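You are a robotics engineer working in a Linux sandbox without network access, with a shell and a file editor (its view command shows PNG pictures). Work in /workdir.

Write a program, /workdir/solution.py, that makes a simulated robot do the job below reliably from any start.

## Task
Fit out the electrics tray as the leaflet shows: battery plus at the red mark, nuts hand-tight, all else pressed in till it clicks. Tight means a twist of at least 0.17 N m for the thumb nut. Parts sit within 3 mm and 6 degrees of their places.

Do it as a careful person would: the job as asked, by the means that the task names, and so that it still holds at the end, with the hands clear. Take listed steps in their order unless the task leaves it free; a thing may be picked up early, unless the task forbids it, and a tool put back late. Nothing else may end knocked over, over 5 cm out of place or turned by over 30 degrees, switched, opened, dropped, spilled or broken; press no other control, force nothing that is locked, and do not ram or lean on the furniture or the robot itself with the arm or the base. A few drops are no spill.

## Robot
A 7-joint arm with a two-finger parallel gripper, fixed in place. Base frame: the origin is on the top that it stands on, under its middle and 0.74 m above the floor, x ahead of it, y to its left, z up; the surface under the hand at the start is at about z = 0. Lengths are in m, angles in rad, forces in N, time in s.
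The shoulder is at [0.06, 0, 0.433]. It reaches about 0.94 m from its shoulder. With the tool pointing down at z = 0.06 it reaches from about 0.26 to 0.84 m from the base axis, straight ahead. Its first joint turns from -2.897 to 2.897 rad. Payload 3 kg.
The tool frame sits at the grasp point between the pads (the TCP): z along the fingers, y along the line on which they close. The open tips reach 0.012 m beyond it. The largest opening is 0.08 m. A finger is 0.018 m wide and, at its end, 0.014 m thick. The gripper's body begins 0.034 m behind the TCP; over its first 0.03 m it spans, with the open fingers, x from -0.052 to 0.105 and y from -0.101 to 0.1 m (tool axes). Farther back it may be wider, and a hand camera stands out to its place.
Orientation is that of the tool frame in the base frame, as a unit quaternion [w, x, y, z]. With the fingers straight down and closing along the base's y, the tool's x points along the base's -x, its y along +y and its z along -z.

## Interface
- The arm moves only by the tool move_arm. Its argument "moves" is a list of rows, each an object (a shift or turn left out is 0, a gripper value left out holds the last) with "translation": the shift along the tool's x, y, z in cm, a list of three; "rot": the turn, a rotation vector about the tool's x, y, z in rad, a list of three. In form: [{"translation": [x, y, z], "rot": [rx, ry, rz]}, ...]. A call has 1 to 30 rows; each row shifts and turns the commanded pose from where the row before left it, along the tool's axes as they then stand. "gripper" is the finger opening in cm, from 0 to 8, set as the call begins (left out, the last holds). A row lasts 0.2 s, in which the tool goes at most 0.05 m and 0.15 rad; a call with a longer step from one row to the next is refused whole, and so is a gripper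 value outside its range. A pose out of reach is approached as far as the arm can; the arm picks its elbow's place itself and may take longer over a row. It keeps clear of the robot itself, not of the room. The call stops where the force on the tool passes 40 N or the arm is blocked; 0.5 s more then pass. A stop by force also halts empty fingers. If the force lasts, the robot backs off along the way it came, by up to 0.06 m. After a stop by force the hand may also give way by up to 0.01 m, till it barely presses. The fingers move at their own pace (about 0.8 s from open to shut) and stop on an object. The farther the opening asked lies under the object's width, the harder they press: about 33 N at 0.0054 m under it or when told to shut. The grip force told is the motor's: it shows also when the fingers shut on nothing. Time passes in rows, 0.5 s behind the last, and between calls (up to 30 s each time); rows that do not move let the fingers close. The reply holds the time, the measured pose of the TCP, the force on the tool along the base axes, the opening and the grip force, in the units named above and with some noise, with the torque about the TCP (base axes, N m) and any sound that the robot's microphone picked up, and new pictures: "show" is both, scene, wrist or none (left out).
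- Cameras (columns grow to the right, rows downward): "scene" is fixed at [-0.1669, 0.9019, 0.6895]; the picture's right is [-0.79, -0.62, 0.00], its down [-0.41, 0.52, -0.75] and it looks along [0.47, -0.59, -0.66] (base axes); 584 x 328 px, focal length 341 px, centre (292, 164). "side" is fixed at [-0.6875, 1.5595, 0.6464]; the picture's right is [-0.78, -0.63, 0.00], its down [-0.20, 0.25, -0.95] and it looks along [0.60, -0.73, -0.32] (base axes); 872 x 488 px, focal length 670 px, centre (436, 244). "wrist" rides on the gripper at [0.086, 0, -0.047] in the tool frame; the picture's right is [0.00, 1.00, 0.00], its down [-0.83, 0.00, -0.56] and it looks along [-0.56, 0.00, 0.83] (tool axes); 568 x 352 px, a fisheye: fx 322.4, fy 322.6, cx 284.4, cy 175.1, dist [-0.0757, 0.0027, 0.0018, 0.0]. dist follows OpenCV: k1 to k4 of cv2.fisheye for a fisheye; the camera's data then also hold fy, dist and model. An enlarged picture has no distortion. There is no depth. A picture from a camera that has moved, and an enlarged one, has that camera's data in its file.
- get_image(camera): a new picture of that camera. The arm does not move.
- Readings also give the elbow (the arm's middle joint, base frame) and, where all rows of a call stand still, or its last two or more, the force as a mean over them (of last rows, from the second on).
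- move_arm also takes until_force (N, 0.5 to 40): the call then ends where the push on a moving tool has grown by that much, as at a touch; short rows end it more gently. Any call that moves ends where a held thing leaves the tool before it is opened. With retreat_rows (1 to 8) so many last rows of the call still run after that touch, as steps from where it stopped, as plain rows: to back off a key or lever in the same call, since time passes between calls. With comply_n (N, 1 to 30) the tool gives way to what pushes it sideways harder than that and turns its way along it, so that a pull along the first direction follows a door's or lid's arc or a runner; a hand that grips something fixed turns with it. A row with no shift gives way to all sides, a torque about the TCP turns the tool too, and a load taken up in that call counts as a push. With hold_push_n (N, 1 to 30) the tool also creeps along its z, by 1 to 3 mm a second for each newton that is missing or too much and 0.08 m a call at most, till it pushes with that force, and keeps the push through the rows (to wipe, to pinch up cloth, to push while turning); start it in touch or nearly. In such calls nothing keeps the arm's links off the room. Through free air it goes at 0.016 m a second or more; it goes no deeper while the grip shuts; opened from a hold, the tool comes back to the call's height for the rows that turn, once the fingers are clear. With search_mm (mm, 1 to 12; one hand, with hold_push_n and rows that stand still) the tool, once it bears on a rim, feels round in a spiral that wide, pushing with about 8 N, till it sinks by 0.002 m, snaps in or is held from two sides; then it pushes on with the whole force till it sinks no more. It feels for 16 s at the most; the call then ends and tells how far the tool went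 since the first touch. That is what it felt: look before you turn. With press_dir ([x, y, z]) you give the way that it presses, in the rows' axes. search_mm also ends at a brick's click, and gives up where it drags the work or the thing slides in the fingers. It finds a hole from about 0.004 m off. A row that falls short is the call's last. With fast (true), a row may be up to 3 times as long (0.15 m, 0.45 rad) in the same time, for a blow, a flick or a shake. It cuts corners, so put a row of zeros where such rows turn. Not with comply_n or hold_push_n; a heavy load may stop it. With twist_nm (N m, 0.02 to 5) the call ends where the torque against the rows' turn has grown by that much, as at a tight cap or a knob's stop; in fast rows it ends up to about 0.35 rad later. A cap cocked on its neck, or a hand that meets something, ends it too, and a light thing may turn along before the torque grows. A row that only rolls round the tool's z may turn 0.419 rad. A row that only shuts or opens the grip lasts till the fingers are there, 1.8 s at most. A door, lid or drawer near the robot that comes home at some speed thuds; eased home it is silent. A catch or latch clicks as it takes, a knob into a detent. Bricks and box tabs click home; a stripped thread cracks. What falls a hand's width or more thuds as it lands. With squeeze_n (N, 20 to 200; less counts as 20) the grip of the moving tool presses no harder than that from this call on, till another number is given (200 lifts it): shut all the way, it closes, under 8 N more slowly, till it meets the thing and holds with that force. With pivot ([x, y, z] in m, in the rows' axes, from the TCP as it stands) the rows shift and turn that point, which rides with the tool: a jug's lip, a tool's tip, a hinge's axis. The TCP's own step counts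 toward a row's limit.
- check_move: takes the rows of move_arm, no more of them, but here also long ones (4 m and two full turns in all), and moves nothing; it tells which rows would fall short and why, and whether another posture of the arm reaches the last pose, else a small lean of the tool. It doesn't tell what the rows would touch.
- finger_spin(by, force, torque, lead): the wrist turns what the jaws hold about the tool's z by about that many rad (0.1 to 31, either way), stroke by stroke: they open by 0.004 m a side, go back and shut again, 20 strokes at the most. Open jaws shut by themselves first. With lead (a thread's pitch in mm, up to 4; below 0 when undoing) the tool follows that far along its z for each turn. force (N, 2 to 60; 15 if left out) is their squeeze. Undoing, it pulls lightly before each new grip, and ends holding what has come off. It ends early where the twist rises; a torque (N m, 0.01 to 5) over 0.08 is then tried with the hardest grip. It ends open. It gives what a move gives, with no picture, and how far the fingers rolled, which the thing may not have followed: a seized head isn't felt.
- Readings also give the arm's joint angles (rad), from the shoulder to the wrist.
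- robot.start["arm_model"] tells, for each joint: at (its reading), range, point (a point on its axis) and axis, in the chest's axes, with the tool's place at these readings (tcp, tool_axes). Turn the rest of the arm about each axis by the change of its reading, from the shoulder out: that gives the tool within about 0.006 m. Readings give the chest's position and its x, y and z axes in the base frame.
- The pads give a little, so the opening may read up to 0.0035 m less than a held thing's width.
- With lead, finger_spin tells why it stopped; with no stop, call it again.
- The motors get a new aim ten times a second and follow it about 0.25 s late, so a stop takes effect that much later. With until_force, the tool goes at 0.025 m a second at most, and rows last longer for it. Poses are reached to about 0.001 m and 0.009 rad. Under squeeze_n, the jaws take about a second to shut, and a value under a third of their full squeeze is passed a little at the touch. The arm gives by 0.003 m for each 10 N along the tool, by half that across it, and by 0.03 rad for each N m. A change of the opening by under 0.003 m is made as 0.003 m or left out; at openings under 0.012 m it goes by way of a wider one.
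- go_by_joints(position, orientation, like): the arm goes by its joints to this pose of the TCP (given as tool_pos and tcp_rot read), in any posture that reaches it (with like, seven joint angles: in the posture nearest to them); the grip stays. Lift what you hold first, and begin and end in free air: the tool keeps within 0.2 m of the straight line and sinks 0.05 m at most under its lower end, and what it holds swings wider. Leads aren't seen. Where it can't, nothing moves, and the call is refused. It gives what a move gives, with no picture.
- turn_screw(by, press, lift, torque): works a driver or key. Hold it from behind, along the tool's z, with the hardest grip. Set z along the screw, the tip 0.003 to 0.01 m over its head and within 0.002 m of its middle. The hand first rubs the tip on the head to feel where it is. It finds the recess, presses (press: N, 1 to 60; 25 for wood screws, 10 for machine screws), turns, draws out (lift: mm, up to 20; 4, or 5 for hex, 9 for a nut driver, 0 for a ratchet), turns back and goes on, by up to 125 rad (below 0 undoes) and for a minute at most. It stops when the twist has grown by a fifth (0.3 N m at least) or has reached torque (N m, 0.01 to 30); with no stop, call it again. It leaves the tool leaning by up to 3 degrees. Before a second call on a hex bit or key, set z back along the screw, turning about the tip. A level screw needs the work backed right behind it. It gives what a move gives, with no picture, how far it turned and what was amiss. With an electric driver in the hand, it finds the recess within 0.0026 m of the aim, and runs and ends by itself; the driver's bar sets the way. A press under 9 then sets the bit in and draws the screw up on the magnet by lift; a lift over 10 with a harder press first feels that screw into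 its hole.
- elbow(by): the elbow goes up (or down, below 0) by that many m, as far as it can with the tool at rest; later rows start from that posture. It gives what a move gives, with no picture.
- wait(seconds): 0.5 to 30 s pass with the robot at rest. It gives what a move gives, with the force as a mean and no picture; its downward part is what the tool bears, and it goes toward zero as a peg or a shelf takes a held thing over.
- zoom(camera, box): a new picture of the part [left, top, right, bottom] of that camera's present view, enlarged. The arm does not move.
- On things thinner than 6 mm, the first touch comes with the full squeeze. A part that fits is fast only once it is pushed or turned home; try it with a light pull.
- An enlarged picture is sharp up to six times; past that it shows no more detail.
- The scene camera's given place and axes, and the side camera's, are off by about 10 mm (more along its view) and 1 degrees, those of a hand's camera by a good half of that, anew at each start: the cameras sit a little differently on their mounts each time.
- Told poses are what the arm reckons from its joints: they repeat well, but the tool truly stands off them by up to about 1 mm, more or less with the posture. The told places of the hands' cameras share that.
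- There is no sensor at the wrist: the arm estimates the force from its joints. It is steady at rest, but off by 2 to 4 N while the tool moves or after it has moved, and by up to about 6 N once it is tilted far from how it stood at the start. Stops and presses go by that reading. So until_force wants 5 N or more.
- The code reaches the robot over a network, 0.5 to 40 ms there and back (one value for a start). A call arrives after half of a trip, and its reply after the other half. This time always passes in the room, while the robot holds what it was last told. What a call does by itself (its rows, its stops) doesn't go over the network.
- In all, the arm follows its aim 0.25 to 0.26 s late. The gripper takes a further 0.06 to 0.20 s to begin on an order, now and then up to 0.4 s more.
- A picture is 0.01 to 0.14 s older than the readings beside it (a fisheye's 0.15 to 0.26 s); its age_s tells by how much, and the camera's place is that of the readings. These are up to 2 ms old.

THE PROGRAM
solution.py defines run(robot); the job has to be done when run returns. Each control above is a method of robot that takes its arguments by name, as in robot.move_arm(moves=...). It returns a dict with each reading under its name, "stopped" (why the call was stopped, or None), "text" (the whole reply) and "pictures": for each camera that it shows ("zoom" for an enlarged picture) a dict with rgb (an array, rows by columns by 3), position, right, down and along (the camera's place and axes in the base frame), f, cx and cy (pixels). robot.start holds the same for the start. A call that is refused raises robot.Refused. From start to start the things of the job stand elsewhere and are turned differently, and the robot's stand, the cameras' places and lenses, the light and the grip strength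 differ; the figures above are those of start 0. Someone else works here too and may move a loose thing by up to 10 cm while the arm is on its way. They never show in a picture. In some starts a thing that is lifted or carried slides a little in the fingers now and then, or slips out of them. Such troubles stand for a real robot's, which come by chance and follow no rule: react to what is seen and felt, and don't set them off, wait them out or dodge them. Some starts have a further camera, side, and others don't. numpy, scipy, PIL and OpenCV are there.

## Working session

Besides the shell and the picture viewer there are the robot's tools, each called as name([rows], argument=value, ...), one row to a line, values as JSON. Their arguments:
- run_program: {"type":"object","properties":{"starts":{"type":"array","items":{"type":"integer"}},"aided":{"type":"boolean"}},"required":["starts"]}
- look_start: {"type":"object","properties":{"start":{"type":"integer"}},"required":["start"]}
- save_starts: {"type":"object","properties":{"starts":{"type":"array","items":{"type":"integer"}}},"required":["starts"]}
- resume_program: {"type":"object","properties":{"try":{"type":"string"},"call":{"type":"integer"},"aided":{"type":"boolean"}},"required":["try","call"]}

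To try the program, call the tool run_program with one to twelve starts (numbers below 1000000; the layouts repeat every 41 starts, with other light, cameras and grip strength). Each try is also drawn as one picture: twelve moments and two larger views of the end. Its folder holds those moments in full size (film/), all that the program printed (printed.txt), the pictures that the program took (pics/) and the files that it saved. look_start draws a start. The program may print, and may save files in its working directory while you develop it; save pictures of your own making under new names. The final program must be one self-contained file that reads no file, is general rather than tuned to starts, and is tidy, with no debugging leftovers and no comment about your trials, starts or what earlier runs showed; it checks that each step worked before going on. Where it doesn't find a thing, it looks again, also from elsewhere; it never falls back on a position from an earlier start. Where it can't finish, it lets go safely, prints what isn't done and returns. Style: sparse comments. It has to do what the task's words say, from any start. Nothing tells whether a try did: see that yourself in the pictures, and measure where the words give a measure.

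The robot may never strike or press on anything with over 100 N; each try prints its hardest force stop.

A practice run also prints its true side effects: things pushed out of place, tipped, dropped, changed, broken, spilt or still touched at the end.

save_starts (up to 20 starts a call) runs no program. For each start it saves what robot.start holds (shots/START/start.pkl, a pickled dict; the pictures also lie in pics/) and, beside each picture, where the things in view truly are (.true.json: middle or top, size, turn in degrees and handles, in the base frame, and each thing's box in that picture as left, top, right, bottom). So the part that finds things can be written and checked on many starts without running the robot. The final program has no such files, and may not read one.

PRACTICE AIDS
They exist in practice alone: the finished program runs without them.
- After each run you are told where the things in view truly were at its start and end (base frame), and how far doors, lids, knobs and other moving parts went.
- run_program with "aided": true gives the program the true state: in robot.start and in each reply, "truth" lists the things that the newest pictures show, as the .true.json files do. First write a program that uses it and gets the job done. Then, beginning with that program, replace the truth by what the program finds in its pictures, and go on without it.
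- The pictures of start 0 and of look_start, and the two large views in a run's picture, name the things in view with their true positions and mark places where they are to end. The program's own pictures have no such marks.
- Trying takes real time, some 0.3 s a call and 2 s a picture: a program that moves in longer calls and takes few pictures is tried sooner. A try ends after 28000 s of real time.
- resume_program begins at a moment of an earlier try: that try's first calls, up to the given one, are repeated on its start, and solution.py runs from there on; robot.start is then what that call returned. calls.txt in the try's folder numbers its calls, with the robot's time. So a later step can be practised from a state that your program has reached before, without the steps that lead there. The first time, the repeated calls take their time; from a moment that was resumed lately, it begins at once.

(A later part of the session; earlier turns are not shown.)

View /workdir/start0/pics/000_scene.png

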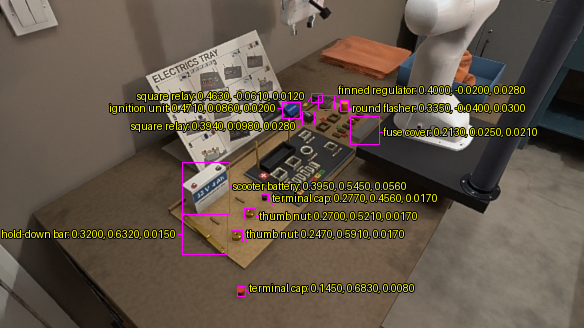

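```bash
cd /workdir; ls runs | tail -20; cut -c1-200 runs/034_start13/log.txt | head -230
```

```text
031_start28
031_start29
031_start30
031_start31
031_start32
031_start33
032_start34
032_start35
032_start36
032_start37
032_start38
032_start39
032_start40
033_start34
034_start13
034_start15
034_start17
034_start19
035_start15
036_start15
  56   58 seek battery Find([-265.1  109.9   55.9] z[0.0, -0.0, 1.0] 0.84 R)  10s
  56   58 seek fuse cover Find([255.4 -72.   20.1] z[0.0, 0.0, 1.0] 0.78 R)  7s
  56   58 seek ignition unit Find([204.9 115.   35.5] z[-0.0, 0.0, 1.0] 0.80 R)  1s
  56   58 seek flasher Find([249.8  93.1  22.6] z[-0.31, 0.95, 0.0] 0.72 R)  4s
  56   58 seek regulator Find([402.8 131.5  20.9] z[1.0, -0.08, -0.0] 0.67 R)  11s
  56   58 seek relay Find([ 10.4 128.8  20.4] z[0.96, -0.28, -0.0] 0.86 R)  2s
  56   58 seek relay Find([255.   50.   27.3] z[-0.0, 0.0, 1.0] 0.76 R)  3s
  56   58 seek bar Find([-265.2   40.    21.7] z[0.0, -0.0, 1.0] 0.92 R)  2s
  56   58 seek thumb nut Find([-191.4  -40.9   16.5] z[0.0, 0.0, 1.0] 0.85 R)  1s
  56   58 seek thumb nut Find([-331.   -33.8   16.9] z[-0.0, 0.0, 1.0] 0.84 R)  1s
  56   58 seek red cap Find([-294.2  -83.9   16.8] z[0.0, -0.0, 1.0] 0.81 R)  1s
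  56   58 seek black cap Find([-349.1   92.    16.8] z[0.0, -0.0, 1.0] 0.88 R)  2s
  56   58 seek 30 A fuse Find([309.9 187.4   2.7] z[0.92, 0.4, 0.0] 0.87 R)  1s
  56   58 seek 15 A fuse Find([363.3   9.2   9.7] z[0.73, 0.41, -0.55] 0.78 free)  1s
  56   58 seek 10 A fuse Find([180.1 -10.   17.8] z[-0.0, -0.0, 1.0] 0.88 R)  1s
  56   58 seek 10 A fuse Find([304.2 -10.   18.5] z[0.0, -0.0, 1.0] 0.80 R)  1s
  56   58 seek 20 A fuse Find([355.5  41.2  12. ] z[0.22, -0.98, 0.0] 0.86 R)  1s
  56   58 seek 5 A fuse Find([258.8  13.3  11.6] z[-0.67, 0.75, 0.0] 0.91 R)  1s
  56   58 next_step <30 A fuse [309.9 187.4   2.7]> [30 A fuse -8] = Plan(6.0 30 A fuse P=[317.8 190.9  13.6]/y23,t5 floor w19 ) 
  56   58 pick Plan(6.0 30 A fuse P=[317.8 190.9  13.6]/y23,t5 floor w19 )
  56   58  opening [317.8 190.9  13.6]/y23,t5 19.00 [0. 0. 1.] _ = 23.40 
  60   95  view 12 (568, 568) drift [ 0.  -0.  -0.1] tool [317.9 190.7  54.4]/y23,t4
  60   95  sighted True Find([309.  187.3   2.7] z[0.92, 0.39, -0.06] 0.85 free) ERR[-1.4 -1.5 -0.3] tilt 93/90 moved 1.2
  60   95 = False 
  60   95 next_step <30 A fuse [309.  187.3   2.7]> [30 A fuse -8] = Plan(6.0 30 A fuse P=[317.  190.8  13.3]/y22,t5 floor w19 ) 
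  60   95 pick Plan(6.0 30 A fuse P=[317.  190.8  13.3]/y22,t5 floor w19 )
  60   95  opening [317.  190.8  13.3]/y22,t5 19.00 [0. 0. 1.] _ = 23.40 
  64   98  view 13 (568, 568) drift [ 0.  -0.1  0. ] tool [317.1 190.3  53.5]/y23,t4
  64   98  sighted True Find([309.2 187.2   2.5] z[0.92, 0.39, -0.0] 0.80 R) ERR[-1.2 -1.5 -0.5] tilt 90/90 moved 0.9
  67  103  descend [316.6 190.4  13.5]/y23,t1 [0. 0. 1.] = 0.00 
  70  107 = True 
  70  107 set_down [13.   0.   2.5]/y0,t90 [30 A fuse -8]
  70  107  free_spot <30 A fuse None> [13.   0.   2.5]/y0,t90 [10.7 -0.  17.4]/y-180,t-88 19.00 [316.7 189.9  47.2] [30 A fuse -8] = [-107.  -180.     2.5]/y0,t90 
  75  114  view 14 (568, 568) drift [-0.  0.  0.] tool [-124.9 -180.2   33.5]/y-180,t1
  75  114  in_hand 0.78 shift [ 1.2 -0.8  0.9] turn [ 0.2  2.9 -0.2] w17.9 ERR[-1.9 -0.5 -0.8] tilt 92/90
  78  119   . move [-125.3 -180.8   13.6] F [2.6 1.7 0.2] w17.9 ['stopped in row 7: UF']
  78  119  descend [-125.  -180.8   14.3]/y-180,t-1 = -0.65 
  79  119  release [-107.3 -179.9    2.5]/y0,t90
  79  119   opening [-125.3 -180.8   13.6]/y-180,t-1 19.05 [0. 0. 1.] _ = 31.05 
  81  122 next_step <30 A fuse [-116.8 -179.9    2.5]> [30 A fuse -8] = Plan(4.8 30 A fuse P=[-128.1 -179.9   15.3]/y-179,t50 seat^4 w19 ) 
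  81  122 pick Plan(4.8 30 A fuse P=[-128.1 -179.9   15.3]/y-179,t50 seat^4 w19 )
  81  122  opening [-128.1 -179.9   15.3]/y-179,t50 19.00 [0. 0. 1.] _ = 31.00 
  86  127  view 15 (568, 568) drift [-0.  0.  0.] tool [-128.2 -179.8   56. ]/y-180,t50
  86  127  sighted True Find([-115.4 -180.     2.7] z[-1.0, 0.0, -0.0] 0.99 R) ERR[-0.8 -0.4 -0.3] tilt 90/90 moved 1.5
  89  132  descend [-126.7 -180.    15.5]/y-180,t50 [0. 0. 1.] = 0.00 
  92  136 = True 
  92  136 insert [ -8. -48.  29.]/y-180,t174 [30 A fuse -8]
  96  143  view 16 (568, 568) drift [ 0.4  0.3 -0.7] tool [-18.7 -47.4  68.6]/y0,t-33
  96  143  in_hand 0.82 shift [-1.8  0.4 -0.2] turn [-0.1 -3.5 -0. ] w17.9 ERR[ 0.4 -0.4 -1. ] tilt 2/6
  99  147   . move [-19.1 -48.   52.8] F [ 0.7  1.3 -2.1] w17.9 ['stopped in row 9: UF']
  99  147  descend [-19.8 -48.4  50.7]/y0,t-30 = 2.18 
  99  147  search [-19.8 -48.4  50.7]/y0,t-30 [30 A fuse -8]
 100  157   . move [-14.9 -47.7  50.6] F [-0.9  0.   2. ] w17.9 ['the tool went since the first touch: [-0.0025, -0.0032, -0.0014]', 'stopped in row 1: it sank and bears again, or is held from two sid
 100  157  release [ -8.  -48.   26.5]/y-180,t179
 100  157   opening [-14.9 -47.7  50.6]/y0,t-31 19.01 [0. 0. 1.] _ = 31.01 
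 102  160 = True 
 104  161 view 17 (568, 568) drift [ 0.4  0.2 -0.2] tool [-15.4 -47.8  87.5]/y0,t-31
 104  161 sighted False Find([ -6.5 -47.4  34.5] z[0.0, 0.0, 1.0] 0.44 R) ERR[-2.3 -0.8 -5.5] tilt 0/25 moved 2.7
 104  161 inspect <30 A fuse [ -8. -48.  36.]>
 107  163  view 18 (568, 568) drift [ 0.1 -0.2  0.1] tool [  0.7 -47.3 133.1]/y0,t-5
 110  167  view 19 (568, 568) drift [0.6 0.1 0.2] tool [-10.9 -55.9 133.1]/y-119,t-6
 110  167  locate <30 A fuse [ -8. -48.  36.]> _ 14 0.85 = Find([ -4.3 -47.7  39.8] z[0.4, 0.03, 0.91] 0.89 free) ERR[-0.1 -1.  -0.2] tilt 23/25 
 110  167 next_step <30 A fuse [ -4.3 -47.7  39.8]> [30 A fuse -8] = Plan(1.4 30 A fuse P=[  6.4 -47.2  54.1]/y-179,t-15 seat^0 w19 ) 
 110  167 pick Plan(1.4 30 A fuse P=[  6.4 -47.2  54.1]/y-179,t-15 seat^0 w19 )
 110  167  opening [  6.4 -47.2  54.1]/y-179,t-15 19.00 [0. 0. 1.] _ = 31.00 
 115  175  view 20 (568, 568) drift [ 0.5  0.1 -0. ] tool [  5.9 -47.3  84. ]/y-179,t-15
 115  175  sighted True Find([ -4.7 -47.8  39.4] z[0.45, 0.03, 0.89] 0.96 free) ERR[-0.5 -1.1 -0.6] tilt 26/25 moved 0.9
 119  180  descend [  6.7 -47.2  53.2]/y-179,t-17 [0. 0. 1.] = 0.00 
 122  184 = True 
 122  184 insert [ -8. -48.  25.]/y-180,t180 [30 A fuse -8]
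 126  191  view 21 (568, 568) drift [0.7 0.  0.1] tool [ -4.  -48.2  73.9]/y-180,t8
 126  191  in_hand 0.81 shift [ 0.  -0.6  0.2] turn [0.1 0.6 0.1] w17.9 ERR[-0.7 -0.9 -0.5] tilt 0/2
 129  195   . move [ -3.9 -48.5  61.7] F [0.  1.6 0. ] w17.9 ['stopped in row 5: UF']
 130  197   . move [ -4.1 -48.8  57.2] F [ 0.7  1.2 -0.2] w17.9 ['stopped in row 7: UF']
 131  198   . move [ -4.1 -48.8  57. ] F [0.1 1.2 0.5] w17.9 ['stopped in row 4: UF']
 131  198  descend [ -4.  -48.5  51.9]/y-179,t8 = 5.12 
 131  198  search [ -4.  -48.5  51.9]/y-179,t8 [30 A fuse -8]
 132  204   . move [ -3.9 -48.2  55.8] F [1.5 1.6 1.6] w17.8 ['the tool went since the first touch: [0.0003, -0.0004, -0.0008]', 'stopped in row 1: it sank and bears again, or is held from two sides']
 133  205  release [ -8.2 -47.9  29. ]/y-180,t180
 133  205   opening [ -3.9 -48.2  55.8]/y-179,t7 19.03 [0. 0. 1.] _ = 31.03 
 135  208 = True 
 137  209 view 22 (568, 568) drift [ 0.6 -0.2  0.2] tool [ -4.3 -48.3  92.5]/y-179,t7
 137  209 sighted False Find([ -7.5 -46.2  39.5] z[0.13, 0.21, 0.97] 0.94 free) ERR[-0.4 -0.9 -1.5] tilt 14/13 moved 5.4
 137  209 inspect <30 A fuse [ -8.2 -47.9  38.5]>
 140  211  view 23 (568, 568) drift [ 0.5 -0.  -0.2] tool [-17.2 -48.6 135.3]/y-179,t-5
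 143  216  view 24 (568, 568) drift [ 0.8 -0.1  0.2] tool [ -2.9 -54.5 135.8]/y-59,t-5
 143  216  locate <30 A fuse [ -8.2 -47.9  38.5]> _ 14 0.85 = Find([ -3.7 -46.3  41. ] z[-0.24, 0.2, 0.95] 0.75 free) ERR[ 3.3 -1.1 -0. ] tilt 18/13 
 143  216 next_step <30 A fuse [ -3.7 -46.3  41. ]> [30 A fuse -8] = Plan(1.5 30 A fuse P=[ -6.8 -43.1  56.3]/y-178,t19 seat^0 w19 ) 
 143  216 pick Plan(1.5 30 A fuse P=[ -6.8 -43.1  56.3]/y-178,t19 seat^0 w19 )
 143  216  opening [ -6.8 -43.1  56.3]/y-178,t19 19.00 [0. 0. 1.] _ = 31.00 
 147  222  view 25 (568, 568) drift [ 0.6 -0.   0.1] tool [ -6.7 -43.2  96.7]/y-177,t19
 147  222  sighted True Find([ -4.7 -46.1  40.7] z[-0.12, 0.2, 0.97] 0.86 free) ERR[ 2.4 -0.9 -0.3] tilt 13/13 moved 2.4
 151  227  descend [ -5.9 -43.   56.3]/y-176,t14 [0. 0. 1.] = 0.00 
 154  231 = True 
 154  231 insert [ -8. -48.  25.]/y-180,t180 [30 A fuse -8]
 158  234  view 26 (568, 568) drift [ 0.5 -0.1  0.1] tool [ -7.6 -48.3  71.8]/y-179,t1
 158  234  in_hand 0.73 shift [ 0.1 -0.3 -0.5] turn [  0.  -13.4   0. ] w18.0 ERR[ 0.9 -1.3  1.2] tilt 13/14
 161  238   . move [ -9.4 -48.4  60.2] F [ 0.5  0.6 -0.6] w18.0 ['stopped in row 4: UF']
 162  240   . move [ -9.4 -48.4  59.8] F [0.5 0.  0. ] w18.0 ['stopped in row 4: UF']
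 162  240  descend [-10.  -48.3  49.1]/y-179,t15 = 10.77 
 162  240  search [-10.  -48.3  49.1]/y-179,t15 [30 A fuse -8]
 163  247   . move [ -9.4 -48.5  54.6] F [1.5 0.7 0.4] w18.0 ['the tool went since the first touch: [-0.0002, 0.0003, -0.004]', 'stopped in row 1: it sank and bears again, or is held from two sides']
 164  248  release [ -7.5 -48.   30.5]/y-180,t180
 164  248   opening [ -9.4 -48.5  54.6]/y-180,t14 19.01 [0. 0. 1.] _ = 31.01 
 166  250 = True 
 168  252 view 27 (568, 568) drift [ 0.5 -0.2 -0.3] tool [ -9.  -48.8  90.9]/y-180,t14
 168  252 sighted True Find([ -8.6 -46.9  41. ] z[-0.08, 0.11, 0.99] 0.71 free) ERR[-0.1 -1.7 -0. ] tilt 8/16 moved 4.2
 168  252 finish <30 A fuse [ -8.6 -46.9  41. ]> [30 A fuse -8]
 168  252  press <30 A fuse [ -8.6 -46.9  41. ]> [30 A fuse -8]
 172  259   . move [-11.9 -48.   62.8] F [1.9 2.4 4.1] w0.0 ['stopped in row 15: UF']
 173  262   . move [-15.1 -49.3  61.8] F [2.9 3.7 6.2] w0.0 ['stopped in row 14: UF']
 174  264  = False 
 176  265  view 28 (568, 568) drift [ 0.4 -0.1 -0.1] tool [-14.3 -49.2  97.6]/y-179,t0
 176  265  sighted False Find([ -9.2 -46.6  41.7] z[-0.2, 0.15, 0.97] 0.71 free) ERR[ 2.1 -1.4  1.7] tilt 14/29 moved 4.9
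 176  265  inspect <30 A fuse [ -8.  -48.   40.3]>
 180  268   view 29 (568, 568) drift [ 0.4 -0.1 -0.1] tool [-16.9 -48.8 137.4]/y-180,t-5
 183  273   view 30 (568, 568) drift [ 0.3  0.1 -0. ] tool [ -2.8 -54.5 137.3]/y-59,t-5
 183  273   locate <30 A fuse [ -8.  -48.   40.3]> _ 14 0.85 = Find([-10.7 -46.2  40.8] z[-0.5, 0.24, 0.83] 0.77 free) ERR[ 0.6 -1.   0.8] tilt 33/29 
 183  273 next_step <30 A fuse [-10.7 -46.2  40.8]> [30 A fuse -8] = Plan(1.9 30 A fuse P=[-12.5 -41.1  58.5]/y-179,t33 seat^0 w19 ) 
 183  273 pick Plan(1.9 30 A fuse P=[-12.5 -41.1  58.5]/y-179,t33 seat^0 w19 )
 183  273  opening [-12.5 -41.1  58.5]/y-179,t33 19.00 [0. 0. 1.] _ = 28.00 
 188  281  view 31 (568, 568) drift [0.4 0.  0.2] tool [-12.  -41.6  99.3]/y-180,t33
 188  281  sighted True Find([-11.7 -46.1  40.1] z[-0.46, 0.2, 0.86] 0.89 free) ERR[-0.4 -0.9  0.1] tilt 30/29 moved 3.0
 192  286  descend [-12.8 -42.9  58.4]/y-187,t30 [0. 0. 1.] = 0.00 
 195  290 = True 
 195  290 insert [ -8. -48.  25.]/y-180,t180 [30 A fuse -8]
 199  295  view 32 (568, 568) drift [ 0.7 -0.4  0.3] tool [ -0.2 -48.1  74.2]/y-180,t0
 199  295  in_hand 0.74 shift [ 0.2 -0.3  0.1] turn [0.  1.1 0. ] w17.9 ERR[-0.5 -1.2 -0.3] tilt 1/3
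 202  300   . move [  0.2 -48.3  58.2] F [ 2.   1.5 -1.5] w17.9 ['stopped in row 11: UF']
 203  301   . move [  0.1 -48.4  57.7] F [ 1.9  1.4 -1.3] w17.9 ['stopped in row 5: UF']
 203  301  descend [ -0.2 -48.3  51.8]/y-179,t0 = 5.84 
 203  301  search [ -0.2 -48.3  51.8]/y-179,t0 [30 A fuse -8]
 204  307   . move [  2.1 -48.6  55.6] F [2.2 1.6 0.2] w17.9 ['the tool went since the first touch: [-0.0018, -0.0012, -0.0013]', 'stopped in row 1: it sank and bears again, or is held from two sides'
 205  308  release [ -6.  -48.1  28.8]/y-180,t180
 205  308   opening [  2.1 -48.6  55.6]/y-179,t-1 19.01 [0. 0. 1.] _ = 31.01 
 207  311 = True 
 209  312 view 33 (568, 568) drift [ 0.5 -0.2  0. ] tool [  1.8 -48.2  92.3]/y-179,t-1
 209  312 sighted False Find([ -4.8 -47.6  39. ] z[-0.23, 0.12, 0.97] 0.59 free) ERR[ 1.6 -1.6 -2. ] tilt 14/14 moved 5.0
 209  312 inspect <30 A fuse [ -6.  -48.1  38.3]>
 213  316  view 34 (568, 568) drift [ 0.4 -0.1  0. ] tool [-14.6 -48.9 135.3]/y-179,t-5
 216  321  view 35 (568, 568) drift [ 0.6 -0.2 -0.3] tool [ -0.3 -55.  134.9]/y-58,t-5
 216  321  locate <30 A fuse [ -6.  -48.1  38.3]> _ 14 0.85 = Find([ -6.8 -46.4  40.1] z[0.15, 0.19, 0.97] 0.94 free) ERR[-0.4 -0.4 -0.9] tilt 13/14 
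 216  321 finish <30 A fuse [ -6.8 -46.4  40.1]> [30 A fuse -8]
 216  321  press <30 A fuse [ -6.8 -46.4  40.1]> [30 A fuse -8]
 220  329   . move [ -9.2 -49.   55.2] F [-0.1  2.7  2.3] w0.0 ['heard: snap', 'stopped in row 21: UF']
 221  331  = True 
 223  332  view 36 (568, 568) drift [ 0.5 -0.1 -0.1] tool [ -8.  -47.7  92.3]/y-60,t0
 223  332  sighted True Find([ -8.1 -47.4  34.6] z[0.0, 0.0, 1.0] 0.69 R) ERR[-0.4  0.   0.6] tilt 0/1 moved 0.7
 223  332 next_step <20 A fuse [355.5  41.2  12. ]> [20 A fuse -28] = Plan(6.9 20 A fuse P=[358.5  27.7  23.5]/y-257,t5 floor w19 ) 
 223  332 pick Plan(6.9 20 A fuse P=[358.5  27.7  23.5]/y-257,t5 floor w19 )
 223  332  opening [358.5  27.7  23.5]/y-257,t5 19.00 [0. 0. 1.] _ = 25.40 
 228  338  view 37 (568, 568) drift [ 0.5 -0.2 -0.1] tool [358.8  27.9  64.3]/y-257,t4
 228  338  sighted True Find([355.4  40.9  11.6] z[0.21, -0.98, -0.0] 0.72 R) ERR[-0.3 -0.9 -0.4] tilt 90/90 moved 0.6
 231  343  descend [358.3  27.3  23.1]/y-257,t5 [0. 0. 1.] = 0.00 
 234  347 = True 
 234  347 set_down [13.   0.   2.5]/y0,t90 [20 A fuse -28]
 234  347  free_spot <20 A fuse None> [13.   0.   2.5]/y0,t90 [11.1 -0.  23.5]/y0,t95 19.00 [358.6  27.   56.3] [20 A fuse -28] = [-107.  -180.     2.5]/y0,t90 
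 238  355  view 38 (568, 568) drift [-0.  0.  0.] tool [-130.9 -179.8   33.9]/y0,t5
 238  355  in_hand 0.82 shift [-0.2  0.4  0.1] turn [-0.1  0.9 -0. ] w17.9 ERR[-2.2 -1.2  0.6] tilt 88/90
 241  359   . move [-130.8 -180.1   13.8] F [ 0.9  1.  -0.1] w17.9 ['stopped in row 7: UF']
 242  360   . move [-130.9 -180.1   13.8] F [0.8 1.4 0.4] w17.9 ['stopped in row 3: UF']
 242  360  descend [-130.9 -180.3   13.5]/y0,t4 = 0.32 
 243  361  release [-107.1 -179.7    2.5]/y0,t90
 243  361   opening [-130.9 -180.1   13.8]/y0,t4 19.01 [0. 0. 1.] _ = 31.01 
 245  364 next_step <20 A fuse [-116.6 -179.7    2.5]> [20 A fuse -28] = Plan(4.4 20 A fuse P=[-125.3 -179.7   15.5]/y-179,t45 seat^6 w19 ) 
 245  364 pick Plan(4.4 20 A fuse P=[-125.3 -179.7   15.5]/y-179,t45 seat^6 w19 )
 245  364  opening [-125.3 -179.7   15.5]/y-179,t45 19.00 [0. 0. 1.] _ = 31.00 
 250  372  view 39 (568, 568) drift [-0.  0.  0.] tool [-125.4 -179.6   56. ]/y-179,t44
 250  372  sighted True Find([-115.6 -179.4    2.7] z[-1.0, -0.01, -0.0] 0.95 R) ERR[-0.3 -0.5 -0.3] tilt 90/90 moved 1.2
 253  376  descend [-124.3 -179.4   15.7]/y-179,t45 [0. 0. 1.] = 0.00 
 256  380 = True 
 256  380 insert [-28. -48.  31.]/y-180,t174 [20 A fuse -28]
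 260  387  view 40 (568, 568) drift [ 0. -0.  0.] tool [-39.8 -48.2  66.4]/y0,t-39
 260  387  in_hand 0.70 shift [-1.3  0.3  0.4] turn [-0.1 -1.9 -0. ] w17.9 ERR[-0.7 -1.2 -0. ] tilt 3/6
 263  392  descend [-40.4 -48.3  50.3]/y0,t-37 = 0.00 
 263  392  release [-28.  -48.   26.5]/y-180,t179
 263  392   opening [-40.4 -48.6  51.7]/y0,t-36 19.02 [0. 0. 1.] _ = 31.02 
 265  394 = True 
 267  395 view 41 (568, 568) drift [ 0.7 -0.  -0.5] tool [-39.1 -48.1  87.3]/y0,t-36
 267  395 sighted False Find([-24.5 -46.4  36.4] z[-0.39, 0.02, 0.92] 0.77 free) ERR[-1.8 -1.1 -1.6] tilt 22/90 moved 7.6
 267  395 inspect <20 A fuse [-28. -48.  36.]>
 271  400  view 42 (568, 568) drift [ 0.3 -0.1  0. ] tool [-19.8 -47.  134.1]/y0,t-6
 274  404  view 43 (568, 568) drift [ 0.5 -0.2 -0. ] tool [-31.2 -55.7 132.9]/y-120,t-5
 274  404  locate <20 A fuse [-28. -48.  36.]> _ 14 0.85 = Find([-17.9 -46.1  33.8] z[-0.0, 0.0, 1.0] 0.51 R) ERR[ 4.7 -0.8 -4.2] tilt 0/90 
 277  410  view 44 (568, 568) drift [ 0.4 -0.2  0.1] tool [-33.4 -41.4 132.8]/y-240,t-5
 277  410  locate <20 A fuse [-28. -48.  36.]> _ 14 0.85 = Find([-23.6 -47.7  37.4] z[0.15, -0.99, 0.0] 0.44 R) ERR[-1.  -2.4 -0.6] tilt 89/90 
 277  410 hunt <20 A fuse None>
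 283  413  view 45 (944, 1108) drift [ 0.3 -0.2  0.2] tool [-11.8 -77.5 263.5]/y-240,t2
 289  418  view 46 (914, 1106) drift [ 0.3 -0.1  0.3] tool [  7.    9.3 256. ]/y-120,t-5
 289  418  seek 20 A fuse Find([-22.8 -46.3  37.7] z[1.0, 0.02, -0.0] 0.91 R)  1s
 289  418 next_step <20 A fuse [-22.8 -46.3  37.7]> [20 A fuse -28] = Plan(7.2 20 A fuse P=[-21.9 -46.3  49.5]/y-178,t0 floor w19 ) 
 289  418 pick Plan(7.2 20 A fuse P=[-21.9 -46.3  49.5]/y-178,t0 floor w19 )
 289  418  opening [-21.9 -46.3  49.5]/y-178,t0 19.00 [0. 0. 1.] _ = 31.00 
 293  424  view 47 (568, 568) drift [ 0.5 -0.4  0.3] tool [-22.1 -46.8  90.4]/y-178,t0
 293  424  sighted True Find([-21.5 -46.4  38.9] z[1.0, 0.02, 0.0] 0.56 R) ERR[ 1.1 -1.1  0.9] tilt 89/90 moved 1.8
 297  429  descend [-20.6 -46.3  50.7]/y-179,t0 [0. 0. 1.] = 0.00 
 300  433 = True 
 300  433 set_down [-13.    0.    2.5]/y0,t-90 [20 A fuse -28]
 300  433  free_spot <20 A fuse None> [-13.    0.    2.5]/y0,t-90 [-12.3  -0.   10.6]/y-179,t89 19.00 [-20.2 -45.9  84.8] [20 A fuse -28] = [ -85.  -128.     2.5]/y-67,t-90 
 304  441  view 48 (568, 568) drift [ 0.  -0.4 -0.6] tool [ -81.9 -137.6   33.5]/y-247,t0
 304  441  in_hand 0.66 shift [-0.6 -0.  -0.4] turn [ 0.  -0.1  0. ] w17.9 ERR[-1.9 -3.  -0.4] tilt 89/90
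 307  445   . move [ -80.6 -138.4   14.7] F [ 0.5  1.5 -0.4] w17.9 ['stopped in row 6: UF']
 308  447   . move [ -80.8 -138.4   14.7] F [ 0.6  1.7 -0.9] w17.9 ['stopped in row 3: UF']
 308  447  descend [ -80.7 -138.4   14.4]/y-247,t0 = 0.30 
 309  447  release [ -85.1 -128.1    2.5]/y-67,t-90
 309  447   opening [ -80.8 -138.4   14.7]/y-247,t0 19.00 [0. 0. 1.] _ = 31.00 
 311  450 next_step <20 A fuse [ -81.4 -136.8    2.5]> [20 A fuse -28] = Plan(4.7 20 A fuse P=[ -78.1 -144.9   15.5]/y-67,t45 seat^6 w19 ) 
 311  450 pick Plan(4.7 20 A fuse P=[ -78.1 -144.9   15.5]/y-67,t45 seat^6 w19 )
 311  450  opening [ -78.1 -144.9   15.5]/y-67,t45 19.00 [0. 0. 1.] _ = 31.00 
 316  456  view 49 (568, 568) drift [ 0.5 -0.3 -0.3] tool [ -77.3 -144.4   56. ]/y-67,t45
 316  456  sighted True Find([ -80.8 -134.1    2.7] z[0.37, -0.93, -0.0] 0.87 R) ERR[-0.1 -1.2 -0.3] tilt 90/90 moved 2.9
 320  461  descend [ -77.5 -142.2   15.8]/y-68,t45 [0. 0. 1.] = 0.00 
 323  465 = True 
 323  465 insert [-28. -48.  31.]/y0,t-174 [20 A fuse -28]
 327  472  view 50 (568, 568) drift [ 0. -0. -0.] tool [-40.4 -47.2  66.7]/y0,t-38
 327  472  in_hand 0.69 shift [-0.8  0.5  1. ] turn [-0.2 -1.4  0. ] w17.9 ERR[-1.7 -0.8 -1. ] tilt 4/6
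 330  476  descend [-40.7 -48.5  51.4]/y0,t-37 = 0.00 
 330  476  release [-28.  -48.   26.5]/y0,t-179
 330  476   opening [-40.9 -48.2  52.6]/y0,t-37 19.03 [0. 0. 1.] _ = 31.03 
 332  479 = True 
 334  480 view 51 (568, 568) drift [ 0.4 -0.1 -0.4] tool [-39.9 -48.3  88.5]/y0,t-37
 334  480 sighted True Find([-28.8 -48.5  36.6] z[0.29, 0.01, 0.96] 0.79 free) ERR[-4.1 -1.1 -1.4] tilt 16/90 moved 3.9
 334  480 next_step <20 A fuse [-28.8 -48.5  36.6]> [20 A fuse -28] = Plan(1.0 20 A fuse P=[-30.  -48.4  54.3]/y-178,t-15 seat^0 w19 ) 
 334  480 pick Plan(1.0 20 A fuse P=[-30.  -48.4  54.3]/y-178,t-15 seat^0 w19 )
 334  480  opening [-30.  -48.4  54.3]/y-178,t-15 19.00 [0. 0. 1.] _ = 31.00 
 339  488  view 52 (568, 568) drift [ 0.5 -0.3  0.3] tool [-29.6 -48.5  95.3]/y-178,t-14
 339  488  sighted False Find([-28.4 -49.3  36.9] z[0.43, 0.05, 0.9] 0.43 free) ERR[-3.6 -1.9 -1.1] tilt 25/90 moved 2.3
 339  488 = False 
 339  488 inspect <20 A fuse [-28.8 -48.5  36.6]>
 342  490  view 53 (568, 568) drift [ 0.3 -0.5  0.2] tool [-37.  -49.4 133.2]/y-178,t-5
```

```bash
cd /workdir; cut -c1-220 runs/034_start13/log.txt | tail -60; cat dev/x.py; cut -c1-200 runs/036_start15/log.txt | head -120
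```

```text
 539  788 !insert Trouble no clear way to a place
 539  788 recover 
 539  788 ending <20 A fuse None> [13. -0. 18.]/y-180,t-44 19.00 [20 A fuse -28] = Plan(4.9   seat^6  ) 
 539  788 insert [-28. -48.  31.]/y-180,t168 [20 A fuse -28]
 539  788 !insert Trouble no clear way to a place
 539  788 recover 
 539  788 ending <20 A fuse None> [13. -0. 18.]/y-180,t-44 19.00 [20 A fuse -28] = Plan(4.9   seat^6  ) 
 539  788 insert [-28. -48.  31.]/y-180,t168 [20 A fuse -28]
 539  788 !insert Trouble no clear way to a place
 539  788 recover 
 539  788 ending <20 A fuse None> [13. -0. 18.]/y-180,t-44 19.00 None = Plan(10.2   floor  ) 
 539  788 set_down [13.   0.   2.5]/y0,t90 None
 539  788  free_spot <20 A fuse None> [13.   0.   2.5]/y0,t90 [13. -0. 18.]/y-180,t-44 19.00 [-17.2 -48.1  86.3] None = [-107.  -220.     2.5]/y0,t90 
 539  788 !set_down Trouble no clear way to a place
 539  788 recover 
 539  788 ending <20 A fuse None> [13. -0. 18.]/y-180,t-44 19.00 None = Plan(10.2   floor  ) 
 539  788 set_down [13.   0.   2.5]/y0,t90 None
 539  788  free_spot <20 A fuse None> [13.   0.   2.5]/y0,t90 [13. -0. 18.]/y-180,t-44 19.00 [-17.2 -48.1  86.3] None = [-107.  -220.     2.5]/y0,t90 
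 539  788 !set_down Trouble no clear way to a place
 539  788 recover 
 539  788 ending <20 A fuse None> [13. -0. 18.]/y-180,t-44 19.00 None = Plan(10.2   floor  ) 
 539  788 set_down [13.   0.   2.5]/y0,t90 None
 539  788  free_spot <20 A fuse None> [13.   0.   2.5]/y0,t90 [13. -0. 18.]/y-180,t-44 19.00 [-17.2 -48.1  86.3] None = [-107.  -220.     2.5]/y0,t90 
 539  788 !set_down Trouble no clear way to a place
 539  788 recover 
 539  788 ending <20 A fuse None> [13. -0. 18.]/y-180,t-44 19.00 None = Plan(10.2   floor  ) 
 539  788 set_down [13.   0.   2.5]/y0,t90 None
 539  788  free_spot <20 A fuse None> [13.   0.   2.5]/y0,t90 [13. -0. 18.]/y-180,t-44 19.00 [-17.2 -48.1  86.3] None = [-107.  -220.     2.5]/y0,t90 
 539  788 !set_down Trouble no clear way to a place
 539  788 recover 
 539  788 ending <20 A fuse None> [13. -0. 18.]/y-180,t-44 19.00 None = Plan(10.2   floor  ) 
 539  788 set_down [13.   0.   2.5]/y0,t90 None
 539  788  free_spot <20 A fuse None> [13.   0.   2.5]/y0,t90 [13. -0. 18.]/y-180,t-44 19.00 [-17.2 -48.1  86.3] None = [-107.  -220.     2.5]/y0,t90 
 539  788 !set_down Trouble no clear way to a place
 539  788 recover 
 539  788 ending <20 A fuse None> [13. -0. 18.]/y-180,t-44 19.00 None = Plan(10.2   floor  ) 
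 539  788 set_down [13.   0.   2.5]/y0,t90 None
 539  788  free_spot <20 A fuse None> [13.   0.   2.5]/y0,t90 [13. -0. 18.]/y-180,t-44 19.00 [-17.2 -48.1  86.3] None = [-107.  -220.     2.5]/y0,t90 
 539  788 !set_down Trouble no clear way to a place
 539  788 recover 
 539  788 ending <20 A fuse None> [13. -0. 18.]/y-180,t-44 19.00 None = Plan(10.2   floor  ) 
 539  788 set_down [13.   0.   2.5]/y0,t90 None
 539  788  free_spot <20 A fuse None> [13.   0.   2.5]/y0,t90 [13. -0. 18.]/y-180,t-44 19.00 [-17.2 -48.1  86.3] None = [-107.  -220.     2.5]/y0,t90 
 539  788 !set_down Trouble no clear way to a place
 539  788 recover 
 539  788 ending <20 A fuse None> [13. -0. 18.]/y-180,t-44 19.00 None = Plan(10.2   floor  ) 
 539  788 set_down [13.   0.   2.5]/y0,t90 None
 539  788  free_spot <20 A fuse None> [13.   0.   2.5]/y0,t90 [13. -0. 18.]/y-180,t-44 19.00 [-17.2 -48.1  86.3] None = [-107.  -220.     2.5]/y0,t90 
 539  788 !set_down Trouble no clear way to a place
 539  788 recover 
 539  788 ending <20 A fuse None> [13. -0. 18.]/y-180,t-44 19.00 None = Plan(10.2   floor  ) 
 539  788 set_down [13.   0.   2.5]/y0,t90 None
 539  788  free_spot <20 A fuse None> [13.   0.   2.5]/y0,t90 [13. -0. 18.]/y-180,t-44 19.00 [-17.2 -48.1  86.3] None = [-107.  -220.     2.5]/y0,t90 
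 539  788 !set_down Trouble no clear way to a place
 539  788 recover 
 539  788 ending <20 A fuse None> [13. -0. 18.]/y-180,t-44 19.00 None = Plan(10.2   floor  ) 
 539  788 set_down [13.   0.   2.5]/y0,t90 None
 539  788  free_spot <20 A fuse None> [13.   0.   2.5]/y0,t90 [13. -0. 18.]/y-180,t-44 19.00 [-17.2 -48.1  86.3] None = [-107.  -220.     2.5]/y0,t90 
 539  788 !set_down Trouble no clear way to a place
 539  788 recover 

def EXPERIMENT(F,log,S):
    arm=F.arm; part=F.held; seat=[s for s in F.seats if s.kind is part.kind][0]
    F.look_at_load(seat.T[:3,3]+CORNERS*(30,30,0)+UP*10)
    T=arm.T@inv(part.G); end=pose(seat.T[:3,3],rot(2,PI*(T[0,0]<0))); P=end@part.G
    def profile(dx,dy,low,fmax=14):
        Q=shifted(P,(dx,dy,0)); bias=np.zeros(3)
        for h in (19,16,14,12.5,11.5):
            arm.line(shifted(Q,UP*h+bias)); bias+=0.8*(Q[:3,3]-arm.T[:3,3])*(1,1,0)*(h<19)
        out=[]; arm.sounds.clear(); f0=arm.force
        for h in np.arange(10.5,low,-1.0):
            arm.line(shifted(Q,UP*h+bias)); e=arm.T[:3,3]-P[:3,3]; f=arm.force-f0
            out.append('%.1f(%.1f,%.1f):%.0f%s'%(e[2],e[0],e[1],f[2],'*' if arm.sounds else ''))
            if f[2]>fmax or arm.sounds: break
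        log('dx,dy',dx,dy,*out)
        if not arm.sounds:
            arm.line(shifted(Q,UP*21),4); F.look_at_load(seat.T[:3,3]+CORNERS*(30,30,0)+UP*10)
    for d in ((0,0),(0.7,0),(-0.7,0),(0,0.7),(0,-0.7),(1.5,0),(-1.5,0),(0,1.5),(0,-1.5),(2.3,0),(0,2.3),(-2.3,0),(0,-2.3)):
        profile(*d,2.6,5)
        P=end@part.G
        if arm.sounds: return
    profile(0,0,-6,20)
 148  218 view 0 (568, 568) drift [-0.  -0.2 -0.3] tool [-33.2 -47.7  72.2]/y-180,t2
 148  218 in_hand 0.72 shift [-0.3  0.1  0.3] turn [ 0.1 -0.8 -0.1] w17.9 
 159  226 dx,dy 0 0 10.1(0.1,-0.3):1 9.6(-0.2,-0.1):2 9.1(-0.3,0.1):2 8.8(-0.3,0.0):3 7.7(-0.2,0.1):4 7.4(-0.0,0.1):6
 162  228 view 1 (568, 568) drift [ 0.1 -0.  -0.1] tool [-32.6 -47.2  72.8]/y-180,t2
 162  228 in_hand 0.73 shift [-0.1  0.3  0.1] turn [ 0. -0. -0.] w17.9 
 173  236 dx,dy 0.7 0 11.0(0.6,-0.5):0 9.8(0.2,-0.2):0 8.9(-0.1,-0.2):2 8.6(-0.1,-0.2):2 7.9(-0.1,-0.2):4 7.4(-0.1,-0.2):6
 176  238 view 2 (568, 568) drift [-0.2 -0.  -0. ] tool [-32.3 -46.8  73. ]/y-180,t2
 176  238 in_hand 0.74 shift [-0.   0.   0.5] turn [ 0.1 -0.6 -0. ] w17.9 
 187  246 dx,dy -0.7 0 11.0(-1.0,-0.0):0 10.1(-1.3,-0.0):1 9.5(-0.9,-0.3):3 8.5(-1.0,-0.2):3 7.6(-1.0,-0.0):5 7.0(-0.9,0.1):6
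 190  248 view 3 (568, 568) drift [-0.1 -0.3 -0. ] tool [-33.4 -47.3  73.5]/y-180,t3
 190  248 in_hand 0.75 shift [ 0.  -0.3  0.1] turn [ 0.2 -0.  -0.1] w17.9 
 203  258 dx,dy 0 0.7 10.9(-0.4,0.3):1 9.9(-0.4,1.4):1 8.7(-0.4,1.4):0 7.8(-0.5,1.7):-0 6.7(-0.3,1.4):1 6.0(-0.8,0.9):-1 5.8(-0.8,0.8):2 5.1(-0.5,0.9):5
 206  260 view 4 (568, 568) drift [ 0.1 -0.1 -0.2] tool [-33.  -46.5  72.9]/y-180,t2
 206  260 in_hand 0.75 shift [-0.4  0.5 -0.9] turn [-0.3 -0.1  0.1] w17.9 
 219  270 dx,dy 0 -0.7 10.9(0.0,-0.5):1 10.0(0.0,-0.5):-1 9.7(-0.6,0.2):1 8.9(-0.6,0.3):2 8.4(-0.6,0.3):3 8.0(-0.6,0.4):4 5.9(-0.6,0.2):4 5.7(-0.6,0.2):6
 222  272 view 5 (568, 568) drift [ 0.1 -0.   0. ] tool [-33.4 -47.   72.9]/y-180,t2
 222  272 in_hand 0.74 shift [ 0.1  0.3 -0. ] turn [-0.2  0.2  0.1] w17.9 
 234  281 dx,dy 1.5 0 10.9(1.0,0.2):1 9.6(1.1,0.1):2 8.6(1.2,0.3):2 7.4(1.4,0.2):2 6.5(1.2,-0.0):1 6.7(0.6,-0.1):3 6.0(0.6,-0.1):5
 237  284 view 6 (568, 568) drift [ 0.   0.1 -0.3] tool [-31.8 -46.4  72.6]/y-180,t2
 237  284 in_hand 0.77 shift [-0.4 -0.1  0.3] turn [ 0.  -0.2 -0. ] w17.9 
 250  293 dx,dy -1.5 0 11.0(-1.5,-0.1):-1 10.1(-1.8,-0.2):-0 8.9(-1.8,0.0):-0 7.8(-1.7,0.1):-2 6.7(-1.5,-0.1):-0 5.7(-1.3,0.0):0 5.6(-1.3,0.0):2 5.2(-1.3,0.0):4
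 253  295 view 7 (568, 568) drift [-0.1 -0.3 -0.1] tool [-35.2 -46.9  73.2]/y-180,t2
 253  295 in_hand 0.72 shift [ 0.  -0.3  0.1] turn [-0.   0.4  0.1] w17.9 
 266  305 dx,dy 0 1.5 11.1(0.3,1.8):0 10.1(0.3,1.8):1 9.0(0.1,1.8):0 7.9(0.1,1.7):-0 6.8(0.1,1.7):-0 5.6(0.1,1.4):0 4.5(-0.2,1.5):-0 4.0(0.2,1.5):-0
 269  307 view 8 (568, 568) drift [ 0.1 -0.2 -0.3] tool [-33.1 -45.1  72.9]/y-179,t2
 269  307 in_hand 0.77 shift [ 0.2  0.2 -0.2] turn [-0.1  0.5  0.1] w17.9 
 282  317 dx,dy 0 -1.5 10.9(0.5,-1.5):-0 9.9(0.5,-1.7):0 8.5(0.4,-1.6):1 7.8(0.5,-1.7):0 6.6(0.4,-1.6):1 5.4(0.5,-1.7):0 4.6(0.5,-1.5):-0 4.4(0.3,-1.5):1
 285  319 view 9 (568, 568) drift [ 0.3 -0.2 -0. ] tool [-32.9 -48.1  73.3]/y-179,t2
 285  319 in_hand 0.75 shift [-0.1  0.  -0. ] turn [-0.1 -0.1  0.1] w17.9 
 298  329 dx,dy 2.3 0 10.7(2.7,0.3):-1 9.9(2.6,0.3):1 9.2(2.1,0.1):1 8.7(1.7,0.2):1 7.3(2.0,0.2):0 6.2(1.9,0.2):0 5.4(2.2,-0.2):1 4.4(2.5,-0.3):1
 301  331 view 10 (568, 568) drift [-0.2 -0.1 -0.2] tool [-30.4 -46.9  72.8]/y-179,t2
 301  331 in_hand 0.77 shift [-0.6 -0.2  0.4] turn [ 0.  -0.8  0. ] w17.9 
 314  340 dx,dy 0 2.3 11.0(-0.2,2.6):-1 10.1(-0.6,2.8):-2 9.1(-0.6,2.8):-1 8.1(-0.4,2.7):-0 7.0(-0.5,2.6):-0 5.8(-0.3,2.3):-0 4.6(-0.2,2.6):1 3.7(-0.3,2.4):1
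 317  343 view 11 (568, 568) drift [-0.1 -0.2 -0.1] tool [-32.2 -45.   73.3]/y-179,t3
 317  343 in_hand 0.78 shift [-0.   0.   0.4] turn [ 0.   0.1 -0. ] w17.9 
 330  352 dx,dy -2.3 0 10.4(-2.6,0.0):1 9.4(-2.7,-0.3):-0 9.5(-2.7,-0.3):-0 8.4(-2.7,-0.2):1 7.0(-2.6,-0.1):1 5.7(-2.8,-0.3):0 4.5(-2.5,-0.3):1 3.7(-2.7,-0.3):0
 333  355 view 12 (568, 568) drift [ 0.  -0.2 -0. ] tool [-35.7 -47.1  73.6]/y-179,t3
 333  355 in_hand 0.81 shift [-0.2 -0.1 -0.2] turn [0.  0.8 0. ] w17.9 
 346  364 dx,dy 0 -2.3 11.2(-0.0,-2.3):-1 9.9(0.0,-2.3):0 8.8(-0.1,-2.3):-0 7.7(-0.1,-2.3):0 6.4(-0.1,-2.4):-1 5.6(0.0,-2.5):0 4.5(-0.1,-2.4):-0 3.5(0.0,-2.3):-0
 349  367 view 13 (568, 568) drift [-0.2 -0.2 -0.2] tool [-32.9 -49.5  72.9]/y-179,t2
 349  367 in_hand 0.78 shift [-0.2 -0.1 -0.1] turn [0.  0.4 0. ] w17.9 
 368  380 . move [-31.3 -46.9  52.3] F [0.1 1.8 7.1] w17.9 ['heard: snap']
 368  380 dx,dy 0 0 10.8(0.8,0.2):1 10.0(0.6,-0.5):0 9.2(0.7,-0.7):1 8.3(0.1,-0.3):1 7.7(0.1,-0.1):2 6.7(0.3,-0.0):4 6.2(0.3,-0.0):5 5.0(0.3,-0.2):4 4.5(0.2,-0.3):6 3.8(0.1,-0.3):9 3.7(0.2,-0.3):9 3.2
```

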